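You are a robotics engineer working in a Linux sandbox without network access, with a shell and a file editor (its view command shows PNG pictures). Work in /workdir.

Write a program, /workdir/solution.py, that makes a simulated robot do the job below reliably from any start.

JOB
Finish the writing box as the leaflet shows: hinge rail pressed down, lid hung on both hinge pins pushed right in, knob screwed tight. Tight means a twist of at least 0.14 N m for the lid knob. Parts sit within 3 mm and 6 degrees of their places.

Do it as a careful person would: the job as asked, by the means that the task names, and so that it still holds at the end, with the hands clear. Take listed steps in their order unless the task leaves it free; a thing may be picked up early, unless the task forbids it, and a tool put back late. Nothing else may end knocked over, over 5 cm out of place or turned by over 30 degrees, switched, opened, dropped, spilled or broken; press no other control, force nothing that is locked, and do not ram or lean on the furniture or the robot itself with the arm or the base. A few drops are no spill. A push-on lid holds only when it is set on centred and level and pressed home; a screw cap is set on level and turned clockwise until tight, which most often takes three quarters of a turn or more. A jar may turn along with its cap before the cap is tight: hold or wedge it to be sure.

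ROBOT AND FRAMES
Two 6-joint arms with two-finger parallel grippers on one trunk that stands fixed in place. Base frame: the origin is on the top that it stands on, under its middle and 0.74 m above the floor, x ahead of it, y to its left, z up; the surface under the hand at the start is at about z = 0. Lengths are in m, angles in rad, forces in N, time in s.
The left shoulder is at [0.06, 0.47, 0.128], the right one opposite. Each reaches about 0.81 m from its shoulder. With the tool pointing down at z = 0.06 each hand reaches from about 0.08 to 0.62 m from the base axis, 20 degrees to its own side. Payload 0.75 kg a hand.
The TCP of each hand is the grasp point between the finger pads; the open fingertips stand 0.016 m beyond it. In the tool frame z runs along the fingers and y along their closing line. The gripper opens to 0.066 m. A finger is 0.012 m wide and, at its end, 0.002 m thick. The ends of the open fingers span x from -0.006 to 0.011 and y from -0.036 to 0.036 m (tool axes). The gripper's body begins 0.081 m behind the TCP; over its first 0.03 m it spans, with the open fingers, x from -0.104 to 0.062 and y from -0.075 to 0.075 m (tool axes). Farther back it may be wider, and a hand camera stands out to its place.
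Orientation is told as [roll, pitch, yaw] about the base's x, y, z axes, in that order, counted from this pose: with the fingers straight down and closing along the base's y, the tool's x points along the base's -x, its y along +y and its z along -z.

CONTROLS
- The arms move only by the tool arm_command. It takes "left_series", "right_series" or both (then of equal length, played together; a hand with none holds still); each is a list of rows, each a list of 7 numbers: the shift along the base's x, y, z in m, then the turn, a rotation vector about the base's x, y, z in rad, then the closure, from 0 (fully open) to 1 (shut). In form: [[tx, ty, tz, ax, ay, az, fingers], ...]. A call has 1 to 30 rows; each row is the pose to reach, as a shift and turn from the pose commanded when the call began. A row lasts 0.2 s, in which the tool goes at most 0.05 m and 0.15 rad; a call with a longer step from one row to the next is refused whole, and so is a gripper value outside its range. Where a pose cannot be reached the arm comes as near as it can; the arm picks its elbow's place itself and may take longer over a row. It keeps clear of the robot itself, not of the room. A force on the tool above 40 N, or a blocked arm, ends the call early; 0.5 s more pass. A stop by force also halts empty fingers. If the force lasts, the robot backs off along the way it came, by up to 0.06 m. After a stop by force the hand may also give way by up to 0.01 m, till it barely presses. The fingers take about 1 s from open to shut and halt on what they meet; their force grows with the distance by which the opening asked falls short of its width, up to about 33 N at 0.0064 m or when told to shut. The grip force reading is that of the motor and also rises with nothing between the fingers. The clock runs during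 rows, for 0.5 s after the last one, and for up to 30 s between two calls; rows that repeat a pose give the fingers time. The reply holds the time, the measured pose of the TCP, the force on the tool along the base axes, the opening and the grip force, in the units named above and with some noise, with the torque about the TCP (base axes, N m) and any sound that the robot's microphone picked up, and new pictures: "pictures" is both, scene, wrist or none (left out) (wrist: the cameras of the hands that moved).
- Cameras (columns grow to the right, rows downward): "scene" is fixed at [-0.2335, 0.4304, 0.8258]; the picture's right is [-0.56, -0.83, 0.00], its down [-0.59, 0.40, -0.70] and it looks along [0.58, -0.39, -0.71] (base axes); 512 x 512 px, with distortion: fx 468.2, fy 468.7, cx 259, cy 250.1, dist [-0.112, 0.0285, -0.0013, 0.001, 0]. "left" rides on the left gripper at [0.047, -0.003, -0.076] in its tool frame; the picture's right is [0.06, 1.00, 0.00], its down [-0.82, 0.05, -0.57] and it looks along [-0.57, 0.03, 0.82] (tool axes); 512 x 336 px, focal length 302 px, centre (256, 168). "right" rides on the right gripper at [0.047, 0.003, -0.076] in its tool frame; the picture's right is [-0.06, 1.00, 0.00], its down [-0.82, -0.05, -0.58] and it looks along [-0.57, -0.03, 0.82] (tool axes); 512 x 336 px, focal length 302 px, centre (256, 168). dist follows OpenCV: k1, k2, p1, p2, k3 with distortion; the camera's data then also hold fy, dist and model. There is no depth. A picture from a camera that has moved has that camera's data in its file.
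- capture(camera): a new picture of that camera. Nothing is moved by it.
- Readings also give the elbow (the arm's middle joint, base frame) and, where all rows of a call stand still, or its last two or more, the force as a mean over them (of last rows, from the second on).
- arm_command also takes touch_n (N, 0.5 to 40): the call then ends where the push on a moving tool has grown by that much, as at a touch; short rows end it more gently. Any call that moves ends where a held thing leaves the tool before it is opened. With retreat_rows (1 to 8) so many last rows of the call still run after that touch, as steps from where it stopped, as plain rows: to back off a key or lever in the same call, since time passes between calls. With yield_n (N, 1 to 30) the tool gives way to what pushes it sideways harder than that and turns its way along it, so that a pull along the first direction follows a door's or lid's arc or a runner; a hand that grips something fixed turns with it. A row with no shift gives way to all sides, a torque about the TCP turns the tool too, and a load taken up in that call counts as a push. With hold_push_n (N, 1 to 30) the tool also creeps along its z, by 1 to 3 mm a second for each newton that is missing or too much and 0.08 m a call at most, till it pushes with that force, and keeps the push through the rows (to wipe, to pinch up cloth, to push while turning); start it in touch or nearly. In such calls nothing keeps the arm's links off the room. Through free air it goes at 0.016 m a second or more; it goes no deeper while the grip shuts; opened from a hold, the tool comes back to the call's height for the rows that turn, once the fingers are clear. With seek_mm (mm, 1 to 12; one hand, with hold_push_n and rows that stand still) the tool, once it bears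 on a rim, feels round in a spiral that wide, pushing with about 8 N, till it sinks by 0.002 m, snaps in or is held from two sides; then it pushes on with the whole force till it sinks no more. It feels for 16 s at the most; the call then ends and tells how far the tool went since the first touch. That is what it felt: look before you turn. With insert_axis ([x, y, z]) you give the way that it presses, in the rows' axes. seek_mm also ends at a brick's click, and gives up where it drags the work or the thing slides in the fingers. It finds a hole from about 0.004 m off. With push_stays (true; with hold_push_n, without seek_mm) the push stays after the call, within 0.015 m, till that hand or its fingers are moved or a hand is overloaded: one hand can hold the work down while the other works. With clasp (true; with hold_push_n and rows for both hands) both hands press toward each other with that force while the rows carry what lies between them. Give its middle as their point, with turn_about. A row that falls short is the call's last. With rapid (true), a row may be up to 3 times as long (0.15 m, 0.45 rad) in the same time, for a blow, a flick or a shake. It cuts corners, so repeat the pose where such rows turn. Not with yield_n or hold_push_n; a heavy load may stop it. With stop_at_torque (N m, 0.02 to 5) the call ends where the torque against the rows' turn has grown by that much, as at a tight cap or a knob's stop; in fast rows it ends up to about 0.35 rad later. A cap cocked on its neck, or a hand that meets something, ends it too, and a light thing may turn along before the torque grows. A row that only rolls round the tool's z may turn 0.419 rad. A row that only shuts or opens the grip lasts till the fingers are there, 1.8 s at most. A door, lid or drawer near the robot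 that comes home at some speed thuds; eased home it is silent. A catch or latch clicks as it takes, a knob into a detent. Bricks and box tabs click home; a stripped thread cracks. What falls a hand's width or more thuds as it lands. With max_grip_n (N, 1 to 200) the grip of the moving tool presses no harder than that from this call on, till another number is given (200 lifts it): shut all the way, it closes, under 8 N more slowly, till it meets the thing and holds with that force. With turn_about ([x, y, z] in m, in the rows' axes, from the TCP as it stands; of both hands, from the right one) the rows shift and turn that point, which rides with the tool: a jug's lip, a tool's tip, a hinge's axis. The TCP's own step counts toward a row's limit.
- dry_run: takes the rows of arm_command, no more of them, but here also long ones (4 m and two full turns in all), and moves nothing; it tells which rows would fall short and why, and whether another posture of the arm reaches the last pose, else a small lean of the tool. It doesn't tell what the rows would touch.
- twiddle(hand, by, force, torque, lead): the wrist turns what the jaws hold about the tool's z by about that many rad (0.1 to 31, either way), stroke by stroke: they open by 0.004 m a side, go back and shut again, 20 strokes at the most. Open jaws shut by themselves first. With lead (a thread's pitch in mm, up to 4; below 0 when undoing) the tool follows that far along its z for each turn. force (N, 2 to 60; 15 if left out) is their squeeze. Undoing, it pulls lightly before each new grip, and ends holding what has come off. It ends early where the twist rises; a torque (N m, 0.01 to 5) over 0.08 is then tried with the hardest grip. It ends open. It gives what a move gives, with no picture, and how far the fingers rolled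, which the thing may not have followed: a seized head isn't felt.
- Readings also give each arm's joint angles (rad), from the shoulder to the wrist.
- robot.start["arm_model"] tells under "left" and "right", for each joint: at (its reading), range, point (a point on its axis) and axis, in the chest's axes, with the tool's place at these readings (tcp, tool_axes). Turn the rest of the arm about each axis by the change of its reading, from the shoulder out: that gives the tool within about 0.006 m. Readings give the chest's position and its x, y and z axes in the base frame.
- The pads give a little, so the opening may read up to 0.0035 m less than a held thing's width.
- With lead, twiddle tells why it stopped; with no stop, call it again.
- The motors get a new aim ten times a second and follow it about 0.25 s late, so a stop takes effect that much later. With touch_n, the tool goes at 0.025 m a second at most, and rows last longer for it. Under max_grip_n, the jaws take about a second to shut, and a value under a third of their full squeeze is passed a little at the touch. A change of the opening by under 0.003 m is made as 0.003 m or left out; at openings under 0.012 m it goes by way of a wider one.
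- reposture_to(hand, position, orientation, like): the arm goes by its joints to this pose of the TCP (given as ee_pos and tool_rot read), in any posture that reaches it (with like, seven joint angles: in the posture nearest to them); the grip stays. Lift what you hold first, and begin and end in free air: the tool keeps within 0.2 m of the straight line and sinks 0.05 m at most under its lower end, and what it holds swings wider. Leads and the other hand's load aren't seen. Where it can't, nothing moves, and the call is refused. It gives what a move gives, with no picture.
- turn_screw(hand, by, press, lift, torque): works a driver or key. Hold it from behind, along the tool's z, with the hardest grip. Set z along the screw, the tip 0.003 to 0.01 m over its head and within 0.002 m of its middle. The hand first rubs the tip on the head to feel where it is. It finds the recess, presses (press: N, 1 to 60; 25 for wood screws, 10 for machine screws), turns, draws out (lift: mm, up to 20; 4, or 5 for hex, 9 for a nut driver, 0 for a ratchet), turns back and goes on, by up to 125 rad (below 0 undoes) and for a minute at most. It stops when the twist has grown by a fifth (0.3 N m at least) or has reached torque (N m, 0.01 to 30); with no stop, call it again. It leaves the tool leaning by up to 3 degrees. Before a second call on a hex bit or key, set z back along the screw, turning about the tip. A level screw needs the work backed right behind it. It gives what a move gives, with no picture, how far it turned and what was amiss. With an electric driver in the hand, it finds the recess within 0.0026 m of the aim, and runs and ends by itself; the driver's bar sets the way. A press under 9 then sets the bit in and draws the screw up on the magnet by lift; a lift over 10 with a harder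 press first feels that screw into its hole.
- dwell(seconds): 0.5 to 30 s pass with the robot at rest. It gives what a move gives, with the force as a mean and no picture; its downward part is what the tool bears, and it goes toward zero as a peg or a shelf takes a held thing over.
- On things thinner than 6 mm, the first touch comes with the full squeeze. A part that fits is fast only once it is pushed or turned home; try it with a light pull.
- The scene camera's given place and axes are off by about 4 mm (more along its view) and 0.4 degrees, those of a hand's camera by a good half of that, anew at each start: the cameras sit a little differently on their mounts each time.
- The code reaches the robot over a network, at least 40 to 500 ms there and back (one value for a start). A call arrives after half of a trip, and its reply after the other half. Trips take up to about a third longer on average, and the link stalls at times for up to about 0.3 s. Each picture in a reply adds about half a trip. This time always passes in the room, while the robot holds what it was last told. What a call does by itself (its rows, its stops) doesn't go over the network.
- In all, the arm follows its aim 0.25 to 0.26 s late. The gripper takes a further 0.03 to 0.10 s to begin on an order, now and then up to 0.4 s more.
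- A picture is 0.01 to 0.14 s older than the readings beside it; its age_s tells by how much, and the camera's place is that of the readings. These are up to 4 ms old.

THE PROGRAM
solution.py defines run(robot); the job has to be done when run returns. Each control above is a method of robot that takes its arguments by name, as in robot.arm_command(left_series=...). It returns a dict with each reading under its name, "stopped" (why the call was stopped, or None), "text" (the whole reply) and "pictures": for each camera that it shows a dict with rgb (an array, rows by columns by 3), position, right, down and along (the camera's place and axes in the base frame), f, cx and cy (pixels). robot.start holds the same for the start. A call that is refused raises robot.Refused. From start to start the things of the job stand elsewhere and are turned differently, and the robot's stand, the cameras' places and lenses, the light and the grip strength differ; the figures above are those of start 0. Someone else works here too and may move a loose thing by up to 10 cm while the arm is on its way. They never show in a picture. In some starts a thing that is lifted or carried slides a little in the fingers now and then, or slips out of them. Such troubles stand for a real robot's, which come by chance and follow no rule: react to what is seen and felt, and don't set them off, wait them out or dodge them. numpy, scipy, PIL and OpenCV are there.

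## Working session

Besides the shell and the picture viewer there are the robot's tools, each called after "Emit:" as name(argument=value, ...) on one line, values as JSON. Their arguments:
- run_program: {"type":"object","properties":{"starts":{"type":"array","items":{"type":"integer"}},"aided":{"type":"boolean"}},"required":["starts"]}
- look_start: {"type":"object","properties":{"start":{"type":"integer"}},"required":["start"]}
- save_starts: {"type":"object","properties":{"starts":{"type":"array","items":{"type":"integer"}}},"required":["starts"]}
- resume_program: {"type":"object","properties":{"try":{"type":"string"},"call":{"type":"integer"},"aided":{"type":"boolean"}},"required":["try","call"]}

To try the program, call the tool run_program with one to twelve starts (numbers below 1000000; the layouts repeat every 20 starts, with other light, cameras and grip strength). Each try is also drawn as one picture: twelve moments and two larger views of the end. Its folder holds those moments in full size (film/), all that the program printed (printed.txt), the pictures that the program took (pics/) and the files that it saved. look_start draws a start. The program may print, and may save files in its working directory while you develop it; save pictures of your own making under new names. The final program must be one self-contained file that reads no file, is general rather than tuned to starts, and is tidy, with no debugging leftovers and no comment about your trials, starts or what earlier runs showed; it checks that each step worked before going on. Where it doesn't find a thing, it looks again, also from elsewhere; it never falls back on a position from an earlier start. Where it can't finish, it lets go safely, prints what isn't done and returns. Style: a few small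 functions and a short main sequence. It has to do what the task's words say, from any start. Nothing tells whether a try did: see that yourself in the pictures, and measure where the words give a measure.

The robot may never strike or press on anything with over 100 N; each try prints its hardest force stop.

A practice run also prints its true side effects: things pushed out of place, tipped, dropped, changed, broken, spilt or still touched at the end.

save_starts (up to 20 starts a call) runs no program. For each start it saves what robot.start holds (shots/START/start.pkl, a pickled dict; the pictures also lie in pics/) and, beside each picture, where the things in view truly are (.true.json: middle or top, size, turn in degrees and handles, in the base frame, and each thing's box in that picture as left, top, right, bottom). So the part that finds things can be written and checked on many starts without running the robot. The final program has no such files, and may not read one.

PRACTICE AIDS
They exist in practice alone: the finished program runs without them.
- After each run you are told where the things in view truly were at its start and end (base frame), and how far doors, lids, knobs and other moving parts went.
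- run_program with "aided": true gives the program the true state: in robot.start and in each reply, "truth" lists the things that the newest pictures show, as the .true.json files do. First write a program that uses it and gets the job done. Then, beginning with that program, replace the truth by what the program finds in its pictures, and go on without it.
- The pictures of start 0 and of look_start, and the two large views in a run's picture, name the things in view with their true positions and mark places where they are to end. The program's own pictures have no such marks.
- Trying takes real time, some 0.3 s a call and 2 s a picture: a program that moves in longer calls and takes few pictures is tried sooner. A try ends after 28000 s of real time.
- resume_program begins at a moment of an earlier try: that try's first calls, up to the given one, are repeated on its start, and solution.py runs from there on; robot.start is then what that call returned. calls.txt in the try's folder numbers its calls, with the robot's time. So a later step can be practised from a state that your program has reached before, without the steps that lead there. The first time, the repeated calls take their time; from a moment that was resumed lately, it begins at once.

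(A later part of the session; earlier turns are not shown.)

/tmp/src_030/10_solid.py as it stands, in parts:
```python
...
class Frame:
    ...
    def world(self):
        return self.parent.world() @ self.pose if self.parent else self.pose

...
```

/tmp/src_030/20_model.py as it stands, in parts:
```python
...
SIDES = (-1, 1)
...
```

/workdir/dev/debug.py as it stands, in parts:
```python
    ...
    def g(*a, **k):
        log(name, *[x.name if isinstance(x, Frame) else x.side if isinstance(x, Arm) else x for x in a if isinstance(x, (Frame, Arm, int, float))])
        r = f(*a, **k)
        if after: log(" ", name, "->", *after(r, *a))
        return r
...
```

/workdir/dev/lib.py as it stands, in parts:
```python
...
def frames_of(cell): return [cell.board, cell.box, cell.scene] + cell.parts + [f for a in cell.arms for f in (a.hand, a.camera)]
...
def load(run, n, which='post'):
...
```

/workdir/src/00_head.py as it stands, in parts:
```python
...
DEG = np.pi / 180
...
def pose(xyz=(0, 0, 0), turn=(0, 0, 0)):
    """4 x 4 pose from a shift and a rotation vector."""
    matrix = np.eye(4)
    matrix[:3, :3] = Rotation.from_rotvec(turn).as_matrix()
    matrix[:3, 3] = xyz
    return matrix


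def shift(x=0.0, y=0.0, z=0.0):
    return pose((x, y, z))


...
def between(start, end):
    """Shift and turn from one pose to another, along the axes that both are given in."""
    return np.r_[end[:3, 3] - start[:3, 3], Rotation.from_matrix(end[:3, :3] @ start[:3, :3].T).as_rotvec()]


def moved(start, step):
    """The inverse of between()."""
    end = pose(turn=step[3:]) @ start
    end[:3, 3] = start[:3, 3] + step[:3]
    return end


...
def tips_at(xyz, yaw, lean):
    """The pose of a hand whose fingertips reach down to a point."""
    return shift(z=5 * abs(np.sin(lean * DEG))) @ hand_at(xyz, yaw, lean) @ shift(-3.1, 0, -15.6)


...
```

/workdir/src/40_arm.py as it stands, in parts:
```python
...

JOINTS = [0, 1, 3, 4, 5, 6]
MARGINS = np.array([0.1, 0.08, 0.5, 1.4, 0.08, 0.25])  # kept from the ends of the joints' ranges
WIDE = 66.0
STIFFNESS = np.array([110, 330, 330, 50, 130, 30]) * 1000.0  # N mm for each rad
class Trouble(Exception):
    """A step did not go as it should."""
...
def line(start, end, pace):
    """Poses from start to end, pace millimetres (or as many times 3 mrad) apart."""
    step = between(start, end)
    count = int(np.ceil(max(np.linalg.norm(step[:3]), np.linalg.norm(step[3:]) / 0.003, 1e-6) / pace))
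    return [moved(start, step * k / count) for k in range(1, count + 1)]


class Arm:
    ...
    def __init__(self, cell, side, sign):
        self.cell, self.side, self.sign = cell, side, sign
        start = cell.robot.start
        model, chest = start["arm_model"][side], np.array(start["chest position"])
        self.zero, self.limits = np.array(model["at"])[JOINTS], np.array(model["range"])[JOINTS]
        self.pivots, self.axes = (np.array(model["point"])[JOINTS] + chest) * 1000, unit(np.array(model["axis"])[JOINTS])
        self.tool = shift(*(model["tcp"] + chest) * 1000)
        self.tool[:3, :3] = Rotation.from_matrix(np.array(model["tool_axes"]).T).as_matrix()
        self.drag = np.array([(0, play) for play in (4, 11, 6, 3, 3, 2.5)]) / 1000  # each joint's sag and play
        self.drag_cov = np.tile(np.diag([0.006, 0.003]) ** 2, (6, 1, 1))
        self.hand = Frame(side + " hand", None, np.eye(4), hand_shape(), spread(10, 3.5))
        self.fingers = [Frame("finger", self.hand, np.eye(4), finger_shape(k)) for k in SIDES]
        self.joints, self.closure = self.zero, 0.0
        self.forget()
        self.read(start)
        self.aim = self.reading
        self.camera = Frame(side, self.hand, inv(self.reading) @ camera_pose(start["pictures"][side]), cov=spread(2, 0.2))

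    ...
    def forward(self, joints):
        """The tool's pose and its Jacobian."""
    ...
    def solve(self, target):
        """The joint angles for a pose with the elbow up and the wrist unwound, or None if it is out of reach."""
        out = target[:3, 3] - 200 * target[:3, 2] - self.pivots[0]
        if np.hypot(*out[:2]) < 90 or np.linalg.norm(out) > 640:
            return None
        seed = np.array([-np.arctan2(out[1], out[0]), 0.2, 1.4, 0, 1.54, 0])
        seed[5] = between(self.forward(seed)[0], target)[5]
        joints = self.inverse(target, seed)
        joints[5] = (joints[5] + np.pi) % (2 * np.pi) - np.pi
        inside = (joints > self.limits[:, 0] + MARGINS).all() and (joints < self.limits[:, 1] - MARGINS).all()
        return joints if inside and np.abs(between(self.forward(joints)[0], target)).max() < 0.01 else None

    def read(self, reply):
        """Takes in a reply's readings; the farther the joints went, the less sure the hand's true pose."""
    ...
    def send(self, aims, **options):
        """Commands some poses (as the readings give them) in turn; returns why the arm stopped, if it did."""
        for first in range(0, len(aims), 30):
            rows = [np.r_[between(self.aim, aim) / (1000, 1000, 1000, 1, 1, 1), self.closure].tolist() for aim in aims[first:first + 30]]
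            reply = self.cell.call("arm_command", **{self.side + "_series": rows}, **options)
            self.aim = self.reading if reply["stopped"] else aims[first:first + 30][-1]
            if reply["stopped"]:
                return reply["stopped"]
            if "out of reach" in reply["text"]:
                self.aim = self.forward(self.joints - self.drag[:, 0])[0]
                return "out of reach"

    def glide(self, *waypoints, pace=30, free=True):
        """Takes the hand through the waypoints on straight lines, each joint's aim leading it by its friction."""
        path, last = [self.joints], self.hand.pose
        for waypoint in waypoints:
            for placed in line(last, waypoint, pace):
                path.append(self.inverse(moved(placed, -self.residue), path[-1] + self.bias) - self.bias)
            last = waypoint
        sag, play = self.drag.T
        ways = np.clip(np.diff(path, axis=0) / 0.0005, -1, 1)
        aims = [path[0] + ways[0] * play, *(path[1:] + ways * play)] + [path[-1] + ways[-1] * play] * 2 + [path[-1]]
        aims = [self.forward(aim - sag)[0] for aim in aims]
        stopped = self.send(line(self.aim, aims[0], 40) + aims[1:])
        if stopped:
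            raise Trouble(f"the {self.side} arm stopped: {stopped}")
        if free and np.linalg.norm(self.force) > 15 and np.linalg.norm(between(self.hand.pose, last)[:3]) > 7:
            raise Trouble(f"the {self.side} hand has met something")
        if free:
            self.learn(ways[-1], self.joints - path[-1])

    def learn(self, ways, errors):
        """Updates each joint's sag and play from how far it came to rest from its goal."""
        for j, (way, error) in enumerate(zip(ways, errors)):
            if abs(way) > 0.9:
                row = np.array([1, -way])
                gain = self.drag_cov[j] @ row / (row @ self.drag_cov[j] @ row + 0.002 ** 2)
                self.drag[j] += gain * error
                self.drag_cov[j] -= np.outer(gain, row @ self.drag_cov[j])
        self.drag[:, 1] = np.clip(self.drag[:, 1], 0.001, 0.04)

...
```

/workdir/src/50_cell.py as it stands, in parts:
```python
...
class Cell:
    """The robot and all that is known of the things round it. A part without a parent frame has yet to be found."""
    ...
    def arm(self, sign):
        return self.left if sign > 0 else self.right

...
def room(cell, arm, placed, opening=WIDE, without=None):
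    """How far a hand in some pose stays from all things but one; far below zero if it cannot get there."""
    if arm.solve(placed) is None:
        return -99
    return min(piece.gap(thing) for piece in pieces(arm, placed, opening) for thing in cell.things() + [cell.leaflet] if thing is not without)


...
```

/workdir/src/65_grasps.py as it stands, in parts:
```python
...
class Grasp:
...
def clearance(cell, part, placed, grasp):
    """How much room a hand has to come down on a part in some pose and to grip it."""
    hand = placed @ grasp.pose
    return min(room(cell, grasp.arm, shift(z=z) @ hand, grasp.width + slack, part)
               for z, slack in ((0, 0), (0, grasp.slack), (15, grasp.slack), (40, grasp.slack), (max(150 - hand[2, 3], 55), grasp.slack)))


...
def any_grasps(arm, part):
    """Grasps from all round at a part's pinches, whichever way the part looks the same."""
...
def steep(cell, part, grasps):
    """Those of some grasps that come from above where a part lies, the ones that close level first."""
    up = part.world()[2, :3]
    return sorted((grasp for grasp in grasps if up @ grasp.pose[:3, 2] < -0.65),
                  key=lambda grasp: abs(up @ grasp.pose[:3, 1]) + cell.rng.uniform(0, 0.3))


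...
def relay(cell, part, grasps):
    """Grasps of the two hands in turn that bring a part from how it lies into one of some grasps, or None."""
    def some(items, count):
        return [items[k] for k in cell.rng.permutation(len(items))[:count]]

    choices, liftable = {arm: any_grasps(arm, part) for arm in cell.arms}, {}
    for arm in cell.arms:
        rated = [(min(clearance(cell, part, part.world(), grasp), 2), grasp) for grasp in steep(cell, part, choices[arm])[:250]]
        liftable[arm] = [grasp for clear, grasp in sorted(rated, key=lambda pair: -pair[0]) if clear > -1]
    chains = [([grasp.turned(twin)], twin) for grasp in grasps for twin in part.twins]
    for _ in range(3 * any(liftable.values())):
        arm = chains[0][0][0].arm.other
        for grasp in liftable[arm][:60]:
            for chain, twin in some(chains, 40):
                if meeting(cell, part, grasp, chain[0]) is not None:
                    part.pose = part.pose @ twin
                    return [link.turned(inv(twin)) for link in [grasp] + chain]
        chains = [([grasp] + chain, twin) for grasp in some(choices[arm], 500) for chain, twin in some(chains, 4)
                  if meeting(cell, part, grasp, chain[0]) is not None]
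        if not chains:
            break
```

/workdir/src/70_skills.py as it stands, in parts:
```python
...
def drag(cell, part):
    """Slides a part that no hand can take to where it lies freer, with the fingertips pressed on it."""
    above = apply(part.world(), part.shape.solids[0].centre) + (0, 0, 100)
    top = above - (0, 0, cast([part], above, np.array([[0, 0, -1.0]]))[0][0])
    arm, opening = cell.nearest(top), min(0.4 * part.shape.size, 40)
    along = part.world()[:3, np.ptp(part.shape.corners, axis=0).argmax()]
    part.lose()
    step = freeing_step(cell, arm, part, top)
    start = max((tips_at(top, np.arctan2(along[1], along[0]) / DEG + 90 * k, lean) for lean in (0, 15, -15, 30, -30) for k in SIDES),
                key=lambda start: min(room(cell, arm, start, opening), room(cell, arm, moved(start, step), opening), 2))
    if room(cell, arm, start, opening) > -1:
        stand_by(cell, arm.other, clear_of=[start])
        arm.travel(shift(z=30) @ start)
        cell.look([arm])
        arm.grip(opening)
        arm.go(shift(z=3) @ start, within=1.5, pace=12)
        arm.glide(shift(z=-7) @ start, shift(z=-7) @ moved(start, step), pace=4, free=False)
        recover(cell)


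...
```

```bash
cd /workdir; cat dev/t40.py; cat dev/lib.py | head -80
```

```text
# replay stored sights: t40.py runs [names] [looks]
exec(open('/workdir/dev/lib.py').read())
import re
_rate=rate; EV=[]
def rate(*a): r=_rate(*a); EV.append(r); return r
for run in sorted(sum((glob.glob('/workdir/runs/'+a) for a in sys.argv[1].split(',')),[])):
    L=open(run+'/log.txt').read().split('\n')
    for i,l in enumerate(L):
        m=re.match(r"      (left pin|right pin|knob|pen rest|partition|hinge rail|lid) moved .* est-true \[(.*?)\](.*)",l)
        if not m or (len(sys.argv)>2 and not any(k in m[1] for k in sys.argv[2].split(','))): continue
        n=int(next(x for x in L[i::-1] if x.startswith('  look')).split()[1]); err=np.array(m[2].split(),float)
        if len(sys.argv)>3 and str(n) not in sys.argv[3].split(','): continue
        cell,views,free=load(run,n); p=free[-1]; true=apply(inv(cell.board.pose)@p.world(),p.shape.middle)-err
        cell,views,free=load(run,n,'prior'); p=free[-1]; arms=[a for f in free for a in cell.arms if a.hand is f]
        for a in cell.arms: a.rebias=lambda:None
        cell.view=lambda cam:next(v for v in views if v.frame is cam)
        st='held' if cell.holder(p) else 'eng' if engaged(cell,p) else 'lie'; EV.clear(); t0=time.time()
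        try: sight(cell,arms,p,p.cov); res='ok'
        except Trouble: res='LOST'
        e=apply(inv(cell.board.pose)@p.world(),p.shape.middle)-true
        print(run[14:],n,p.name.replace(' ','_'),st,len(views),res,'old %.1f new %.1f first %.2f %.0f best %.2f n %d t %.1f'%(np.linalg.norm(err),np.linalg.norm(e),*EV[0],max(x[0] for x in EV),len(EV),time.time()-t0),deg(six(inv(cell.box.world())@p.world()))[3:].round(),m[3],flush=True)
import glob, json, pickle, os, sys, time
for f in sorted(glob.glob('/workdir/src/[0-8]*.py')): exec(open(f).read())
np.set_printoptions(precision=2, suppress=True, linewidth=200)
DOWN = np.diag([-1., 1, -1, 1])
def reading(d, h):
    T = np.eye(4); T[:3, :3] = Rotation.from_euler('xyz', d[h + '_tool_rot']).as_matrix() @ DOWN[:3, :3]; T[:3, 3] = np.array(d[h + '_ee_pos']) * 1000
    return T
def campose(c):
    T = np.eye(4); T[:3, :3] = Rotation.from_matrix(np.array([c['right'], c['down'], c['along']]).T).as_matrix(); T[:3, 3] = np.array(c['position']) * 1000
    return T
def overlay(view, bodies, sc=2, wanted=None, all_edges=False, crop=None, gamma=1.0):
    im = cv2.resize((255 * (np.clip(view.rgb[..., ::-1], 0, 255) / 255) ** gamma).astype(np.uint8), None, fx=sc, fy=sc, interpolation=cv2.INTER_CUBIC)
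    e = Edges(view, bodies, wanted or bodies, gap=2.0 if sc > 2 else 3.0)
    if len(e.pixels):
        e.measure(3)
        ok = np.minimum(2 * match(e.place, e.strength, np.zeros(len(e.place)), 1.0).max(1), 1) > 0.5
        for p, g in zip(e.pixels, ok):
            cv2.circle(im, tuple(int(v) for v in np.round(((p + .5) * sc - .5) * 16)), 12, (0, 255, 0) if g else (255, 0, 255), -1, cv2.LINE_AA, 4)
    if crop: im = im[int(crop[1] * sc):int(crop[3] * sc), int(crop[0] * sc):int(crop[2] * sc)]
    return im
def sheet(ims, cols, out, labels=None):
    w = max(i.shape[1] for i in ims); h = max(i.shape[0] for i in ims)
    W = np.zeros((h * ((len(ims) + cols - 1) // cols), w * cols, 3), np.uint8)
    for k, i in enumerate(ims):
        W[k // cols * h:k // cols * h + i.shape[0], k % cols * w:k % cols * w + i.shape[1]] = i
        cv2.putText(W, str(labels[k] if labels else k), (k % cols * w + 4, k // cols * h + 16), 0, .55, (0, 255, 255), 1, cv2.LINE_AA)
    cv2.imwrite(out, W)
def ortho(v, z, xr, yr, sc=4, gamma=0.8, step=10, placed=np.eye(4), axes='xyz'):
    """picture: right = first range's... rows = x, columns = y"""
    xs = np.arange(xr[0], xr[1], 1 / sc); ys = np.arange(yr[0], yr[1], 1 / sc)
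    X, Y = np.meshgrid(xs, ys, indexing='ij'); P = np.zeros(X.shape + (3,))
    for a, val in zip(axes, (X, Y, z)): P[..., 'xyz'.index(a)] = val
    px = v.pixels(P, placed); im = v.sample(px) * v.inside(px, 0)[..., None]
    im = np.ascontiguousarray((255 * (np.clip(im[..., ::-1], 0, 255) / 255) ** gamma).astype(np.uint8))
    for x in range(int(np.ceil(xr[0] / step)) * step, xr[1], step):
        for y in range(int(np.ceil(yr[0] / step)) * step, yr[1], step):
            cv2.circle(im, (int((y - yr[0]) * sc), int((x - xr[0]) * sc)), 1, (0, 255, 0), -1)
        cv2.putText(im, str(x), (0, int((x - xr[0]) * sc) + 4), 0, .38, (255, 255, 0))
    for y in range(int(np.ceil(yr[0] / step)) * step, yr[1], step):
        cv2.putText(im, str(y), (int((y - yr[0]) * sc) - 10, im.shape[0] - 4), 0, .38, (255, 255, 0))
    return im
def frames_of(cell): return [cell.board, cell.box, cell.scene] + cell.parts + [f for a in cell.arms for f in (a.hand, a.camera)]
class Fake:
    start = pickle.load(open('/workdir/shots/1/start.pkl', 'rb'))
def load(run, n, which='post'):
    d = pickle.load(open(glob.glob(f'/workdir/runs/{run:03d}_*/L{n:03d}.pkl')[0] if isinstance(run, int) else f'{run}/L{n:03d}.pkl', 'rb')); s = d[which]
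    cell = Cell(Fake); fr = frames_of(cell)
    for f, (p, c, parent) in zip(fr, s['frames']): f.pose, f.cov, f.parent = p, c, None if parent is None else fr[parent]
    for p in cell.parts:
        if 'parts' in s and fr.index(p) not in s['parts']: p.parent = None
    for a, o in zip(cell.arms, s['openings']):
        a.opening = o
        for finger, k in zip(a.fingers, SIDES): finger.pose = shift(y=k * o / 2)
    cams = dict(left=cell.left.camera, right=cell.right.camera, scene=cell.scene)
    views = [View(cams[v['name']], dict(v, rgb=cv2.imdecode(v['jpg'], 1)[..., ::-1])) for v in d['views']]
    shapes = [f for a in cell.arms for f in (a.hand, *a.fingers)]
    for v, saved in zip(views, d['views']):
        if 'world' in saved: v.frame = Frame(saved['name'], None, saved['world']); v.hands = [Frame(f.name, None, h, f.shape) for f, h in zip(shapes, saved['hands'])]
    return cell, views, [getattr(cell, a).hand for a in d['arms']] + [fr[i] for i in d['free']]
def deg(e): return np.r_[e[:3], e[3:] / DEG]
def load_cp(path):
    d = pickle.load(open(path, "rb"))
    class F: start = d["start"]
    cell = Cell(F); fr = frames_of(cell)
    for a, v in zip(cell.arms, d["arms"]): vars(a).update(v)
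    for f, (p, c, parent) in zip(fr, d["frames"]): f.pose, f.cov, f.parent = p, c, None if parent is None else fr[parent]
    return cell
```

```bash
cd /workdir; grep -n "TROUBLE\|=========\|EXPERIMENT" runs/033_start16/log.txt | cut -c1-200; echo; grep -n "TROUBLE\|=========\|EXPERIMENT" runs/033_start15/log.txt | cut -c1-200; cat runs/033_start16/printed.txt
```

```text
51:========= fit_partition partition clock 165.2
117:========= fit_rail hinge rail clock 286.7
130:EXPERIMENT drop hinge rail at [  52.4  -224.82   97.12   -0.84    1.11   -0.05]
131:TROUBLE call 129 the right arm stopped: dropped on purpose
195:========= fit_lid lid clock 509.7
207:EXPERIMENT drop lid at [ -56.88 -141.15  139.41    3.01   -3.84   59.17]
209:TROUBLE call 237 the right arm stopped: dropped on purpose
287:TROUBLE call 317 the lid does not sit right
323:========= fit_pin left pin clock 767.0
337:EXPERIMENT drop left pin at [ 30.54 215.59  60.33  -0.85   0.23  -0.3 ]
338:TROUBLE call 357 the left arm stopped: dropped on purpose
423:========= fit_pin right pin clock 1011.8
438:EXPERIMENT drop right pin at [  31.49   76.97  114.89    2.43   -0.79 -178.46]
440:TROUBLE call 474 the left arm stopped: dropped on purpose
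467:TROUBLE call 512 the right pin lies so that it cannot be taken
589:========= fit_knob knob clock 1535.0
657:========= fit_rest pen rest clock 1832.8
669:EXPERIMENT drop pen rest at [ 17.77  58.35 119.38   0.44   0.03  -0.16]
670:TROUBLE call 793 the left arm stopped: dropped on purpose
700:TROUBLE call 826 a move was refused: row 3 steps farther than a row can; nothing moved

32:========= fit_partition partition clock 82.1
76:========= fit_rail hinge rail clock 173.2
89:EXPERIMENT drop hinge rail at [  20.96 -126.26   95.72   -0.66   -1.11    2.04]
90:TROUBLE call 99 the right arm stopped: dropped on purpose
163:========= fit_lid lid clock 398.4
182:EXPERIMENT drop lid at [-31.51   4.1  106.98   0.78  -0.35  -0.56]
184:TROUBLE call 217 the right arm stopped: dropped on purpose
247:========= fit_pin left pin clock 599.7
319:========= fit_pin right pin clock 752.9
334:EXPERIMENT drop right pin at [  4.48  34.09 115.54   1.45   4.67 179.74]
336:TROUBLE call 396 the left arm stopped: dropped on purpose
459:========= fit_knob knob clock 1138.5
471:EXPERIMENT drop knob at [-15.13 249.93  50.07  -0.14   0.09  44.99]
473:TROUBLE call 583 the left arm stopped: dropped on purpose
500:TROUBLE call 619 the knob lies so that it cannot be taken
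524:TROUBLE call 651 the knob lies so that it cannot be taken
548:TROUBLE call 682 the knob lies so that it cannot be taken
572:TROUBLE call 714 the knob lies so that it cannot be taken
596:TROUBLE call 747 the knob lies so that it cannot be taken
638:TROUBLE call 800 the right arm stopped: out of reach
trouble: the right arm stopped: dropped on purpose
trouble: the right arm stopped: dropped on purpose
trouble: the lid does not sit right
trouble: the left arm stopped: dropped on purpose
trouble: the left arm stopped: dropped on purpose
trouble: the right pin lies so that it cannot be taken
trouble: the left arm stopped: dropped on purpose
trouble: a move was refused: row 3 steps farther than a row can; nothing moved
Stopped because a move was refused: row 7 steps farther than a row can; nothing moved. Not done: pen rest, left pin, right pin
The hands could not be taken away because the left arm stopped: stopped in row 10 (left hand): the force on the tool passed its limit at 54 N (the readings are from after the stop); the commanded pose is now the measured one.
```

```bash
cd /workdir; (OMP_NUM_THREADS=1 OPENBLAS_NUM_THREADS=1 nohup python3 dev/t40.py '033_*,031_*' > /tmp/t40a.txt 2>&1 &) ; (OMP_NUM_THREADS=1 OPENBLAS_NUM_THREADS=1 nohup python3 dev/t40.py '028_*,030_*' > /tmp/t40b.txt 2>&1 &); sed -n '657,760p' runs/033_start16/log.txt | grep -v '^      \(left\|right\) moved' | cut -c1-220
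```

```text
========= fit_rest pen rest clock 1832.8
direct_grasp pen rest
  direct_grasp -> [0] 2
take pen rest
  look 149 call 783 t 2.3 box [ 0.72 -0.29 -0.23]
      pen rest moved [ 0.28 -0.28  0.01  0.26 -0.44  0.16] at [ 88.35 302.68  22.65   0.23  -0.47   0.39] est-true [ 0.2 -0.  -0.5] yaw -90.0 tilt 0
  look 150 call 786 t 1.1 box [ 0.43 -0.01 -0.3 ]
      pen rest moved [-0.01  0.27  0.27  0.18  0.2  -0.17] at [ 88.25 302.78  22.93   0.42  -0.27   0.29] est-true [ 0.2  0.2 -0.2] yaw -90.0 tilt 0
  take -> left opening 18.8 F [-1.04  0.35 -0.12] off [-1.13 -0.54  0.42  0.06  0.06  0.24]
carry left pen rest
EXPERIMENT drop pen rest at [ 17.77  58.35 119.38   0.44   0.03  -0.16]
TROUBLE call 793 the left arm stopped: dropped on purpose
checkpoint call799 call 799
search pen rest
close_views pen rest
  look 151 call 804 t 2.3 box [ 0.3  -0.8  -0.13]
  look 152 call 806 t 1.5 box [ 0.5  -0.76 -0.28]
  recognise 153 pen rest ['left', 'left'] t 15 q 0.64 [ 44.12  59.36  20.39   0.89 -62.3    0.13] est-true [-0.5  0.3  0.9] yaw -89.0 tilt 180
close_views pen rest
  look 154 call 811 t 1.2 box [ 0.03 -0.41 -0.31]
  look 155 call 813 t 1.0 box [ 0.7  -0.36 -0.27]
  recognise 156 pen rest ['left', 'left'] t 12 q 0.94 [ 38.61  58.05  29.31 179.82   0.82  -0.27] est-true [ 0.6 -1.  -1.2] yaw -89.0 tilt 180
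direct_grasp pen rest
  direct_grasp -> [] 2
relay pen rest
  relay ->
drag pen rest
freeing_step left pen rest
  freeing_step -> [24.6  48.08 -0.   -0.   -0.    7.13]
      GLIDE call 818 left far 9 err [ 5.52 -6.44 -9.75 -1.17 -1.25  0.67] F [-2.4  2.3 -1.6]
      GLIDE call 819 left far 13 err [ 3.37 -4.65 -3.72 -0.81 -0.73  0.07] F [ 7.  -9.6  0.6]
      GLIDE call 821 left far 7 err [ 2.13 -2.18 -2.61 -0.53 -0.48  0.37] F [  8.  -10.    0.4]
      GLIDE call 822 left far 4 err [-0.21 -1.46 11.26 -1.2  -0.97  0.22] F [-4.   5.1 -0.6]
      GLIDE call 823 left far 11 err [-1.7  -1.2   2.92 -0.21 -0.02 -0.17] F [-6.1  7.9 -1.3]
  look 157 call 824 t 0.7 box [ 0.48 -0.58 -0.4 ]
      GLIDE call 826 left far 33 err [-0.56 -2.73 33.06 -0.75 -0.18 -0.14] F [-6.18  8.6  -1.53]
TROUBLE call 826 a move was refused: row 3 steps farther than a row can; nothing moved
      GLIDE call 830 left far 22 err [-42.41  50.39 -36.73   1.41   1.26   0.81] F [ 1.4 -1.8 -2. ]
      GLIDE call 831 left far 75 err [-42.41  50.39 -36.73   1.41   1.26   0.81] F [ 1.4 -1.8 -2. ]
clear_away
      GLIDE call 834 left far 14 err [-22.25  27.23 -14.3    0.23   0.46  -0.  ] F [ 0.8 -0.5 -2.2]
      GLIDE call 835 left far 38 err [-43.37  53.42 -26.35  -0.4    0.06   0.15] F [-0.2 -0.1 -2.8]
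      GLIDE call 836 left far 74 err [-84.7  106.25 -50.5   -0.37   0.2    0.6 ] F [ 0.3 -0.4 -3. ]
      GLIDE call 837 left far 145 err [-177.99  224.87 -103.54   -2.45   -1.58    0.79] F [ 0.9 -0.3  5.5]
   TEXT call 838 left hand out of reach, approached as far as the arm can: row 10 (row 10: the arm would meet the robot's body; short by 0.003 m and 0.0 rad)
   TEXT call 838 stops so far: 1, the hardest at 54 N
   TEXT call 838 stopped in row 10 (left hand): the force on the tool passed its limit at 54 N (the readings are from after the stop); the commanded pose is now the measured one
      GLIDE call 838 left far 305 err [-181.32  227.49 -102.17   -5.16   -3.75   -1.5 ] F [-1.6  3.4  3.7]
```

```bash
cd /workdir; sed -n '596,700p' runs/033_start15/log.txt | grep -v '^      \(left\|right\) moved' | cut -c1-260
```

```text
TROUBLE call 747 the knob lies so that it cannot be taken
checkpoint call749 call 749
search knob
close_views knob
  look 133 call 754 t 0.7 box [ 0.81 -0.03  0.13]
  look 134 call 756 t 0.7 box [ 0.81 -0.03  0.13]
  recognise 135 knob ['left', 'left'] t 9 q 0.70 [  12.76  339.08   39.81 -136.72  116.12   -0.54] est-true [-0.1  0.1  0.8] yaw 25.0 tilt 180
close_views knob
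  look 136 call 761 t 0.8 box [ 0.81 -0.03  0.13]
  look 137 call 763 t 0.7 box [ 0.81 -0.03  0.13]
  recognise 138 knob ['left', 'left'] t 10 q 0.80 [ 12.78 339.24  39.96  11.59 178.91  -0.43] est-true [-0.1  0.2  1. ] yaw 25.0 tilt 180
direct_grasp knob
  direct_grasp -> [] 10
relay knob
  relay -> ('left', 16, array([  1.,  -4., -11.]), array([-0.13,  0.48,  0.87])) ('right', 25.5, array([12.,  7., 17.]), array([-0.84, -0.48,  0.26])) ('left', 25.5, array([ 0.,  0., 22.]), array([ 0.06, -0.16, -0.98]))
take knob
  look 139 call 768 t 0.7 box [0.81 0.29 0.14]
      knob moved [-0.08  0.22 -0.14  0.16 -0.07  0.05] at [ 12.9  338.78  39.75 149.22  99.51   0.49] est-true [0.1 0.  1.1] yaw 25.0 tilt 180
  look 140 call 771 t 0.7 box [0.81 0.29 0.14]
      knob moved [-0.36 -0.03  0.56 -0.34  0.8   0.57] at [ 12.74 338.46  39.2  149.84  98.86   1.84] est-true [ 0.  -0.2  0.5] yaw 25.0 tilt 180
  take -> left opening 13.899999999999999 F [ 1.28 -0.02 -0.02] off [-0.49 -0.33  0.19  0.04  0.12 -0.09]
hand_over knob
  look 141 call 782 t 0.8 box [ 0.73  0.01 -0.04]
      knob moved [-0.55  0.12  0.72  0.69 -0.37  0.18] at [-89.63 -43.27 190.86 146.4  -58.68  52.34] est-true [ 0.9  0.6 -1.1] yaw -88.0 tilt 141
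      REFIT knob at [-89.63 -43.27 190.86 146.4  -58.68  52.34] est-true [ 0.9  0.6 -1.1] yaw -88.0 tilt 141 [0.68, 0.68, 0.67, 0.66, 0.63, 0.67, 0.34, 0.11, 0.41, 0.23, 0.22, 0.13]
take knob
  look 142 call 784 t 1.0 box [ 0.29 -0.   -0.13]
      knob moved [-1.31 -0.18 -0.53  0.99 -0.04 -0.21] at [-89.56 -42.77 191.36 147.3  -58.01  53.15] est-true [-0.4  1.3 -1.6] yaw -88.0 tilt 141
  look 143 call 789 t 0.8 box [ 0.28  1.13 -0.31]
      knob moved [-0.94 -1.17 -1.26  0.05  0.26  0.96] at [-89.36 -42.73 192.17 146.96 -58.92  53.85] est-true [-0.3  3.7 -0.8] yaw -88.0 tilt 141
  take -> right opening 24.400000000000002 F [1.28 1.11 0.01] off [ 0.45  0.19  0.08 -0.01  0.02  0.4 ]
hand_over knob
   TEXT call 800 right hand out of reach, approached as far as the arm can: row 1 (row 1: the arm can't take that pose from this posture; short by 0.003 m and 0.017 rad)
TROUBLE call 800 the right arm stopped: out of reach
checkpoint call803 call 803
hand_over knob
  look 144 call 806 t 0.7 box [ 0.09  1.15 -0.28]
      knob moved [-0.45 -0.83 -0.97 -1.66 -0.2  -0.43] at [ -76.26  -59.21  187.55   18.23  -83.46 -117.47] est-true [0.8 0.5 1.3] yaw -123.0 tilt 69
      REFIT knob at [ -76.26  -59.21  187.55   18.23  -83.46 -117.47] est-true [0.8 0.5 1.3] yaw -123.0 tilt 69 [0.56, 0.56, 0.56, 0.57, 0.42, 0.58, 0.56, 0.14, 0.25, 0.17, 0.38, 0.16]
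take knob
  look 145 call 811 t 1.1 box [-0.24  0.96 -0.1 ]
      knob moved [-0.66 -1.87  0.66  0.61  0.66 -0.16] at [ -77.31  -58.38  184.37   19.1   -83.99 -117.15] est-true [-0.6  1.9  0. ] yaw -123.0 tilt 69
  look 146 call 815 t 0.8 box [-0.34  0.54 -0.03]
      knob moved [ 0.42  0.14 -0.39  0.21  0.84  0.25] at [ -77.27  -58.57  183.95   19.77  -83.72 -116.51] est-true [-0.7  1.1 -0.4] yaw -123.0 tilt 69
  take -> left opening 24.400000000000002 F [ 0.07 -0.95 -0.05] off [ 0.95  0.99 -0.37  0.24 -0.35  0.27]
carry left knob
watch right
  look 147 call 835 t 1.8 box [-0.24  0.25 -0.11]
      knob moved [ 1.94 -0.88 -0.25  1.42 -0.73 -0.41] at [-68.74   3.46 106.69   2.14  -0.85   0.17] est-true [ 0.   0.3 -1. ] yaw 34.0 tilt 1
align left knob 0.5
  look 148 call 840 t 1.5 box [-0.04  0.15 -0.06]
      knob moved [-0.02 -0.06 -0.14 -0.06  0.1   0.34] at [-71.4    0.02  88.07  -0.07   0.03   0.29] est-true [-0.3  0.2 -0.6] yaw 34.0 tilt 1
  align -> [-0.2   0.02  0.07 -0.19  0.05  0.07]
feed left knob 6.5
  look 149 call 847 t 2.0 box [-0.14  0.16  0.  ]
      knob moved [-0.22  0.54  0.63  1.24  0.57 -0.35] at [-71.43  -0.35  76.58   0.48   0.47   0.31] est-true [-0.3  0.7 -1.1] yaw 34.0 tilt 0
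  feed -> 2.6 [-0.23 -0.35  2.58 -0.03 -0.54  2.57] F [ 0.5 -1.3  6. ]
release left knob
screw knob
  look 150 call 855 t 0.8 box [-0.66 -0.08  0.08]
      knob moved [ 0.25 -0.36 -1.23 -0.11  0.3  -0.07] at [-71.02  -0.6   75.09   0.41   0.61   0.27] est-true [-0.4  0.1 -1.6] yaw 34.0 tilt 0
   TEXT call 859 fingers rolled: 11.397
   TEXT call 859 strokes: 7
  look 151 call 862 t 1.5 box [-1.01  0.51  0.02]
      knob moved [-0.24  1.22 -1.23 -0.29  0.13 -0.02] at [-71.28   0.62  73.88   0.12   0.74   0.25] est-true [ 0.   0.1 -1.8] yaw 63.0 tilt 0
   TEXT call 868 fingers rolled: 12.462
   TEXT call 868 strokes: 6
      GLIDE call 870 left far 24 err [   0.06   -0.94  -24.32    0.47   -0.07 -137.55] F [-0.24  0.58 -0.47]
clear_away
```

```bash
cd /workdir; grep -h -A4 "fingers rolled" runs/033_start10/log.txt runs/033_start4/log.txt | grep TEXT | cut -c1-250; tail -22 runs/033_start15/calls.txt | cut -c1-260; cat runs/033_start15/printed.txt; python3 - <<'E'
import pickle
d=pickle.load(open('/workdir/shots/1/start.pkl','rb'))
print(d['arm_model']['left']['range'], d['arm_model']['left']['at'])
E
grep -h "fingers rolled" runs/0[23]*/log.txt | awk '{print $6}' | tr '\n' ' '
```

```text
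   TEXT call 938 fingers rolled: 11.048
   TEXT call 938 strokes: 5
   TEXT call 948 fingers rolled: 8.046
   TEXT call 948 strokes: 7
   TEXT call 964 fingers rolled: 6.737
   TEXT call 964 strokes: 5
   TEXT call 964 stopped: the twist at the wrist rose to the torque asked for
   TEXT call 482 fingers rolled: 15.184
   TEXT call 482 strokes: 6
   TEXT call 496 fingers rolled: 10.245
   TEXT call 496 strokes: 6
   TEXT call 496 stopped: the twist at the wrist rose to the torque asked for
855 1987.4 s capture
856 1989.3 s arm_command
857 1991.6 s arm_command
858 1993.3 s arm_command
859 2083.8 s twiddle
860 2085.7 s arm_command
861 2089.2 s arm_command
862 2089.4 s capture
863 2091.3 s arm_command
864 2093.4 s arm_command
865 2095.1 s arm_command
866 2096.8 s arm_command
867 2098.4 s arm_command
868 2159.7 s twiddle
869 2161.2 s arm_command
870 2162.3 s arm_command
871 2163.8 s arm_command
872 2165.8 s arm_command
873 2167.3 s arm_command
874 2168.2 s arm_command
875 2173.1 s arm_command
876 2178.0 s arm_command
trouble: the right arm stopped: dropped on purpose
trouble: the right arm stopped: dropped on purpose
trouble: the left arm stopped: dropped on purpose
trouble: the left arm stopped: dropped on purpose
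trouble: the knob lies so that it cannot be taken
trouble: the knob lies so that it cannot be taken
trouble: the knob lies so that it cannot be taken
trouble: the knob lies so that it cannot be taken
trouble: the knob lies so that it cannot be taken
trouble: the right arm stopped: out of reach
Stopped because a move was refused: row 3 steps farther than a row can; nothing moved. Not done: knob, pen rest, left pin, right pin
[[-3.05433, 3.05433], [-1.81514, 1.22173], [0.0, 0.0], [0.03491, 3.10669], [-3.05433, 3.05433], [-1.8326, 2.19911], [-3.05433, 3.05433]] [0.48503, -0.22619, 0.0, 1.34163, 0.00035, 2.03837, 0.4845]
13.998 7.173 6.65 12.636 12.566 0.75 12.217 12.566 0.471 4.381 7.714 5.637 7.383 0.192 11.921 10.001 1.955 0.07 9.495 8.762 6.859 12.043 13.561 11.868 8.5 4.765 9.215 8.971 6.248 11.257 8.255 4.782 15.359 9.966 11.048 8.046 6.737 10.367 12.217 2.81 11.397 12.462 15.359 10.873 15.184 10.245 15.184 10.263 
```

```bash
cd /workdir; cat dev/t34.py; grep -n "recognise.*knob\|freeing_step ->" runs/033_start15/log.txt | cut -c1-200; wc -l /tmp/t40?.txt
```

```text
exec(open('/workdir/dev/lib.py').read())
def setup(name):
    cell=Cell(Fake); cell.board.pose=shift(320,10)
    cell.lid.parent,cell.lid.pose=cell.board,shift(-10,-200,32.3); cell.knob.parent,cell.knob.pose=cell.board,shift(-90,200,15)
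    for p in cell.parts:
        if p.name==name: return cell,p
        p.parent,p.pose=cell.box,p.seat
def lay(cell,p,x,y,yaw,rest,z0=15):
    T=spin('z',yaw)@rest@shift(*-p.shape.middle); p.parent=cell.board; p.pose=shift(x,y,z0-apply(T,p.shape.corners)[:,2].min())@T
cases=[('partition',-20,170,20,spin('x',90),15),('partition',-47,26,55,spin('x',90),21),('partition',-47,0,90,spin('x',90),21),('partition',-45,30,0,spin('x',90),65),('partition',-25,130,100,spin('x',-90),15),
 ('knob',-30,180,20,spin('x',72),15),('knob',-30,180,20,spin('x',180),15),('knob',-30,180,140,spin('x',72),15),
 ('pen rest',40,140,20,spin('y',90),15),('pen rest',40,140,70,spin('y',180),15),('pen rest',60,100,70,spin('y',0),15),
 ('hinge rail',70,-100,10,spin('y',165),15),('hinge rail',70,-100,10,spin('y',90),15),('hinge rail',70,-100,170,spin('y',0),15),('lid',-50,-220,10,spin('y',180),15),('lid',-50,200,10,spin('y',0),15),('left pin',-30,-200,40,spin('x',3.3),15)]
for k in (map(int,sys.argv[1:]) if len(sys.argv)>1 else range(len(cases))):
    name,x,y,yaw,rest,z0=cases[k]
    cell,p=setup(name); lay(cell,p,x,y,yaw,rest,z0); arm=cell.arm(p.side); t0=time.time()
    if name!='lid' and name!='partition' and name!='hinge rail': pass
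    if name=='hinge rail': cell.lid.pose=shift(-60,-220,32.3)
    if name=='lid': cell.knob.parent=None
    gs=[Grasp(arm,g,p.width) for g in p.grasps]; gs=[g for g in gs if clearance(cell,p,cell.box.world()@p.seat,g)>-1.5]
    g=direct_grasp(cell,p,gs); ch=[g] if g else relay(cell,p,gs)
    print(k,name,(x,y,yaw),'t %.0f'%(time.time()-t0),'clear %.1f'%clearance(cell,p,p.world(),ch[0]) if ch else None,flush=True)
    for i,g in enumerate(ch or []):
        print('      ',g.arm.side,g.width,'tcp',g.pose[:3,3].round(),'z',g.pose[:3,2].round(2),'y',g.pose[:3,1].round(2), 'lean %.0f'%(np.arccos(-(p.world()@g.pose)[2,2])/DEG) if i==0 else 'angle %.0f'%(np.arccos(g.pose[:3,2]@ch[i-1].pose[:3,2])/DEG))
24:  recognise 11 knob ['left'] t 17 q 0.80 [-16.56 250.16  15.29   1.2    0.97  42.92] est-true [-0.3  0.   0.3] yaw 103.0 tilt 0
30:  recognise 14 knob ['left', 'left'] t 30 q 0.87 [-16.2  250.33  14.85   0.81  -0.52 179.  ] est-true [-0.1  0.3 -0.2] yaw 103.0 tilt 0
481:  recognise 98 knob ['left', 'left'] t 13 q 0.32 [ 24.6  241.25  36.04 145.79  27.43  25.15] est-true [-1.7  2.2 -0.8] yaw 51.0 tilt 180
484:  recognise 100 knob ['left'] t 12 q 0.54 [ 38.11 239.01  19.97   6.44 -47.36  31.34] est-true [-0.9  1.4  1.1] yaw 51.0 tilt 180
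490:  recognise 103 knob ['left', 'left'] t 18 q 0.65 [ 30.98 234.44  39.58 149.75  99.07  -0.85] est-true [-0.1  0.3  0.6] yaw 51.0 tilt 180
497:  freeing_step -> [-17.97  46.78  -0.     0.     0.   -19.53]
508:  recognise 107 knob ['left', 'left'] t 17 q 0.74 [  11.16  317.67   39.76   55.65 -170.73    1.7 ] est-true [0.1 0.4 0.8] yaw 59.0 tilt 180
514:  recognise 110 knob ['left', 'left'] t 16 q 0.80 [ 11.01 317.29  39.75  -6.52 179.52  -0.21] est-true [0.1 0.3 0.7] yaw 59.0 tilt 180
521:  freeing_step -> [-10.04 -12.52   0.     0.    -0.    15.99]
532:  recognise 114 knob ['left', 'left'] t 10 q 0.82 [  5.78 307.3   39.78  97.78 150.38  -0.25] est-true [-0.1  0.2  0.8] yaw 76.0 tilt 180
538:  recognise 117 knob ['left', 'left'] t 11 q 0.79 [  5.73 307.3   39.68 144.14 105.75   0.47] est-true [-0.1  0.1  0.7] yaw 76.0 tilt 180
545:  freeing_step -> [  9.67  15.01  -0.     0.     0.   -34.81]
556:  recognise 121 knob ['left', 'left'] t 11 q 0.77 [ 18.05 314.57  39.54 179.05 -15.34   0.57] est-true [0.1 0.5 0.5] yaw 38.0 tilt 180
562:  recognise 124 knob ['left', 'left'] t 15 q 0.78 [ 17.92 314.71  39.64 177.6  -25.76   1.44] est-true [0.1 0.6 0.6] yaw 38.0 tilt 180
569:  freeing_step -> [-46.7   28.93   0.     0.     0.   -40.06]
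580:  recognise 128 knob ['left', 'left'] t 10 q 0.67 [-25.54 340.31  39.61  61.81 168.73   0.  ] est-true [0.5 0.3 0.6] yaw -1.0 tilt 180
586:  recognise 131 knob ['left', 'left'] t 10 q 0.83 [ -25.88  340.31   39.78 -149.27   99.94   -0.79] est-true [0.2 0.3 0.8] yaw -1.0 tilt 180
593:  freeing_step -> [37.98  0.22 -0.   -0.    0.   26.22]
604:  recognise 135 knob ['left', 'left'] t 9 q 0.70 [  12.76  339.08   39.81 -136.72  116.12   -0.54] est-true [-0.1  0.1  0.8] yaw 25.0 tilt 180
610:  recognise 138 knob ['left', 'left'] t 10 q 0.80 [ 12.78 339.24  39.96  11.59 178.91  -0.43] est-true [-0.1  0.2  1. ] yaw 25.0 tilt 180
  28 /tmp/t40a.txt
  26 /tmp/t40b.txt
  54 total
```

```bash
cd /workdir; cat > dev/t41.py <<'E'
# relay on recorded states: t41.py run looks
exec(open('/workdir/dev/lib.py').read())
_m=meeting; N=[0,0]
def meeting(*a):
    r=_m(*a); N[0]+=1; N[1]+=r is not None; return r
run='/workdir/runs/'+sys.argv[1]
for n in map(int,sys.argv[2].split(',')):
  for seed in range(int(sys.argv[3])):
    cell,views,free=load(run,n); p=free[-1]; arm=cell.arm(p.side); cell.rng=np.random.default_rng(seed); N[:]=0,0; t0=time.process_time()
    gs=[Grasp(arm,g,p.width) for g in p.grasps]; gs=[g for g in gs if clearance(cell,p,cell.box.world()@p.seat,g)>-1.5]
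    if seed==0:
        for a in cell.arms:
            ch=any_grasps(a,p); st=steep(cell,p,ch)[:250]; print('   ',a.side,len(ch),len(st),sum(clearance(cell,p,p.world(),g)>-1 for g in st),'t %.0f'%(time.process_time()-t0))
    t0=time.process_time(); ch=relay(cell,p,gs)
    print(n,p.name,N,'t %.0f'%(time.process_time()-t0),[(g.arm.side,g.width,g.pose[:3,2].round(2)) for g in ch or []],flush=True)
E
OMP_NUM_THREADS=1 python3 dev/t41.py 033_start15 103,110,131 2; wc -l /tmp/t40?.txt
```

```text
    left 3696 250 157 t 12
    right 3696 250 0 t 12
103 knob [2515, 43] t 15 [('left', 16, array([0.35, 0.35, 0.87])), ('right', 25.5, array([-0.84, -0.48,  0.26])), ('left', 25.5, array([ 0.12, -0.32, -0.94]))]
103 knob [7920, 437] t 38 []
    left 3696 250 204 t 12
    right 3696 250 0 t 12
110 knob [2540, 43] t 16 [('left', 16, array([-0.48, -0.13,  0.87])), ('right', 25.5, array([0.84, 0.22, 0.5 ])), ('left', 25.5, array([ 0.17, -0.47, -0.87]))]
110 knob [7920, 437] t 39 []
    left 3696 250 177 t 11
    right 3696 250 0 t 11
131 knob [3240, 43] t 15 [('left', 16, array([-0.48, -0.13,  0.87])), ('right', 25.5, array([0.84, 0.22, 0.5 ])), ('left', 25.5, array([ 0.17, -0.47, -0.87]))]
131 knob [7920, 437] t 39 []
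  130 /tmp/t40a.txt
  127 /tmp/t40b.txt
  257 total
```

```bash
cd /workdir; python3 - <<'E'
import re
def sub(path, old, new):
    s=open(path).read(); assert s.count(old)==1,(path,old,s.count(old)); open(path,'w').write(s.replace(old,new))
A='src/40_arm.py'
sub(A,'''        """Commands some poses (as the readings give them) in turn; returns why the arm stopped, if it did."""
''','''        """Commands some poses (as the readings give them) in turn; returns why the arm stopped, if it did."""
        aims = [aim for start, end in zip([self.aim] + aims, aims) for aim in line(start, end, 45)]
''')
sub(A,'''        stopped = self.send(line(self.aim, aims[0], 40) + aims[1:])
        if stopped:
            raise''','''        if stopped := self.send(aims):
            raise''')
sub(A,'''        aims = [self.forward(aim - sag)[0] for aim in aims]
        if stopped := self.send(aims):''','''        if stopped := self.send([self.forward(aim - sag)[0] for aim in aims]):''')
sub(A,'''            last = waypoint
        sag, play''','''            last = waypoint
        if not self.within_range(np.array(path[1:]), 0.2) or np.abs(np.diff(path, axis=0)).max() > 0.8:
            raise Trouble(f"the {self.side} arm cannot go where it has to")
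        sag, play''')
sub(A,'''        inside = (joints > self.limits[:, 0] + MARGINS).all() and (joints < self.limits[:, 1] - MARGINS).all()
        return joints if inside and np.abs(between(self.forward(joints)[0], target)).max() < 0.01 else None
''','''        return joints if self.within_range(joints) and np.abs(between(self.forward(joints)[0], target)).max() < 0.01 else None

    def within_range(self, joints, caution=1.0):
        return ((joints > self.limits[:, 0] + caution * MARGINS) & (joints < self.limits[:, 1] - caution * MARGINS)).all()
''')
sub(A,'''                self.drag[j] += gain * error
''','''                self.drag[j] += gain * np.clip(error, -0.02, 0.02)
''')
sub(A,'''        self.drag[:, 1] = np.clip(self.drag[:, 1], 0.001, 0.04)''','''        self.drag = np.clip(self.drag, (-0.05, 0.001), (0.05, 0.04))''')
G='src/65_grasps.py'
sub(G,'''        for grasp in liftable[arm][:60]:
            for chain, twin in some(chains, 40):''','''        for grasp in liftable[arm]:
            for chain, twin in some(chains, 100):''')
sub(G,'some(choices[arm], 500)','some(choices[arm], 1500)')
E
sed -n '/def glide/,/def learn/p' src/40_arm.py
python3 - <<'E'
import pickle,glob,numpy as np
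np.set_printoptions(precision=3,suppress=True,linewidth=200)
for f in sorted(glob.glob('/workdir/runs/03[0-3]_*/cp_fit_rest*.pkl')):
    d=pickle.load(open(f,'rb'))
    for a in d['arms']: print(f[14:26],a['drag'].T.ravel())
E
```

```text
    def glide(self, *waypoints, pace=30, free=True):
        """Takes the hand through the waypoints on straight lines, each joint's aim leading it by its friction."""
        path, last = [self.joints], self.hand.pose
        for waypoint in waypoints:
            for placed in line(last, waypoint, pace):
                path.append(self.inverse(moved(placed, -self.residue), path[-1] + self.bias) - self.bias)
            last = waypoint
        if not self.within_range(np.array(path[1:]), 0.2) or np.abs(np.diff(path, axis=0)).max() > 0.8:
            raise Trouble(f"the {self.side} arm cannot go where it has to")
        sag, play = self.drag.T
        ways = np.clip(np.diff(path, axis=0) / 0.0005, -1, 1)
        aims = [path[0] + ways[0] * play, *(path[1:] + ways * play)] + [path[-1] + ways[-1] * play] * 2 + [path[-1]]
        if stopped := self.send([self.forward(aim - sag)[0] for aim in aims]):
            raise Trouble(f"the {self.side} arm stopped: {stopped}")
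        if free and np.linalg.norm(self.force) > 15 and np.linalg.norm(between(self.hand.pose, last)[:3]) > 7:
            raise Trouble(f"the {self.side} hand has met something")
        if free:
            self.learn(ways[-1], self.joints - path[-1])

    def learn(self, ways, errors):
031_start1/c [-0.007  0.028  0.006  0.005  0.004 -0.004  0.004  0.017  0.002  0.003  0.002  0.002]
031_start1/c [-0.009  0.01   0.001  0.004  0.009  0.004  0.003  0.012  0.007  0.009  0.004  0.01 ]
031_start6/c [-0.002  0.009  0.013  0.005 -0.001 -0.002  0.002  0.012  0.007  0.011  0.003  0.009]
031_start6/c [ 0.002  0.011 -0.003 -0.014  0.033  0.009  0.003  0.013  0.007  0.018  0.003  0.007]
033_start10/ [-0.009  0.016  0.021  0.023 -0.01  -0.019  0.003  0.013  0.008  0.005  0.005  0.003]
033_start10/ [ 0.021 -0.014 -0.027 -0.034  0.021  0.043  0.003  0.015  0.008  0.024  0.022  0.027]
033_start12/ [-0.005  0.025 -0.039  0.02   0.054 -0.018  0.002  0.015  0.008  0.003  0.003  0.002]
033_start12/ [ 0.002  0.018  0.007 -0.016 -0.001  0.002  0.003  0.013  0.006  0.012  0.003  0.003]
033_start16/ [-0.006  0.007  0.015  0.005 -0.006 -0.007  0.002  0.012  0.007  0.003  0.002  0.002]
033_start16/ [-0.006  0.028 -0.022  0.004  0.033 -0.006  0.003  0.016  0.002  0.002  0.001  0.001]
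033_start4/c [-0.001  0.006  0.013  0.001 -0.005 -0.001  0.002  0.012  0.008  0.002  0.003  0.004]
033_start4/c [-0.005  0.031 -0.018  0.006  0.031 -0.003  0.004  0.013  0.007  0.003  0.004  0.002]
033_start8/c [ 0.003  0.007  0.005 -0.003 -0.     0.008  0.003  0.013  0.006  0.002  0.003  0.003]
033_start8/c [-0.005  0.019 -0.005  0.002  0.023  0.001  0.003  0.014  0.007  0.002  0.007  0.002]
```

```bash
cd /workdir; python3 - <<'E'
def sub(path, old, new):
    s=open(path).read(); assert s.count(old)==1,(path,old,s.count(old)); open(path,'w').write(s.replace(old,new))
A='src/40_arm.py'
sub(A,'''        if not self.within_range(np.array(path[1:]), 0.2) or np.abs(np.diff(path, axis=0)).max() > 0.8:
''','''        if np.min(path, axis=0)[ELBOW] < min(0.15, path[0][ELBOW]) or np.abs(np.diff(path, axis=0)).max() > 0.8:
''')
sub(A,'''        return joints if self.within_range(joints) and np.abs(between(self.forward(joints)[0], target)).max() < 0.01 else None

    def within_range(self, joints, caution=1.0):
        return ((joints > self.limits[:, 0] + caution * MARGINS) & (joints < self.limits[:, 1] - caution * MARGINS)).all()
''','''        inside = ((joints > self.limits[:, 0]) & (joints < self.limits[:, 1])).all()
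        return joints if inside and np.abs(between(self.forward(joints)[0], target)).max() < 0.01 else None
''')
sub(A,'''JOINTS = [0, 1, 3, 4, 5, 6]
MARGINS = np.array([0.1, 0.08, 0.5, 1.4, 0.08, 0.25])  # kept from the ends of the joints' ranges
''','''JOINTS, ELBOW = [0, 1, 3, 4, 5, 6], 2
MARGINS = np.array([(0.1, -0.1), (0.08, -0.08), (0.5, -0.5), (1.4, -1.4), (2.1, -0.08), (0.25, -0.25)])  # kept from the ends of their ranges
''')
sub(A,'np.array(model["range"])[JOINTS]\n','np.array(model["range"])[JOINTS] + MARGINS\n')
sub(A,'np.clip(error, -0.02, 0.02)','np.clip(error, -0.03, 0.03)')
sub(A,'(-0.05, 0.001), (0.05, 0.04)','(-0.07, 0.001), (0.07, 0.03)')
S='src/70_skills.py'
sub(S,'''    start = max((tips_at(top, np.arctan2(along[1], along[0]) / DEG + 90 * k, lean) for lean in (0, 15, -15, 30, -30) for k in SIDES),
                key=lambda start: min(room(cell, arm, start, opening), room(cell, arm, moved(start, step), opening), 2))
    if room(cell, arm, start, opening) > -1:
''','''
    def space(start):
        return min(2, *(room(cell, arm, shift(z=z) @ placed, opening) for placed in (start, moved(start, step)) for z in (0, 120)))

    start = max((tips_at(top, np.arctan2(along[1], along[0]) / DEG + 90 * k, lean) for lean in (0, 15, -15, 30, -30) for k in SIDES), key=space)
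    if space(start) > -1:
''')
E
cat > /tmp/j5.py <<'E'
exec(open('/workdir/dev/lib.py').read())
lo=[]
for run in glob.glob('/workdir/runs/03[0-3]_*'):
    for f in glob.glob(run+'/L*.pkl')[::3]:
        d=pickle.load(open(f,'rb'))
        cell=Cell(Fake); fr=frames_of(cell)
        for a in cell.arms:
            T=d['post']['frames'][fr.index(a.hand)][0]; a.limits=a.limits+(-3,3); j=a.solve(T)
            if j is not None: lo.append(j)
lo=np.array(lo); print(lo.min(0),lo.max(0),np.percentile(lo,2,axis=0))
E
OMP_NUM_THREADS=1 timeout 500 python3 /tmp/j5.py; wc -l /tmp/t40?.txt
```

```text
[-0.32 -0.77  0.57 -0.59  0.07 -2.77] [1.44 0.8  2.47 1.52 1.84 2.77] [ 0.33 -0.4   0.96 -0.25  0.59 -1.61]
  314 /tmp/t40a.txt
  306 /tmp/t40b.txt
  620 total
```

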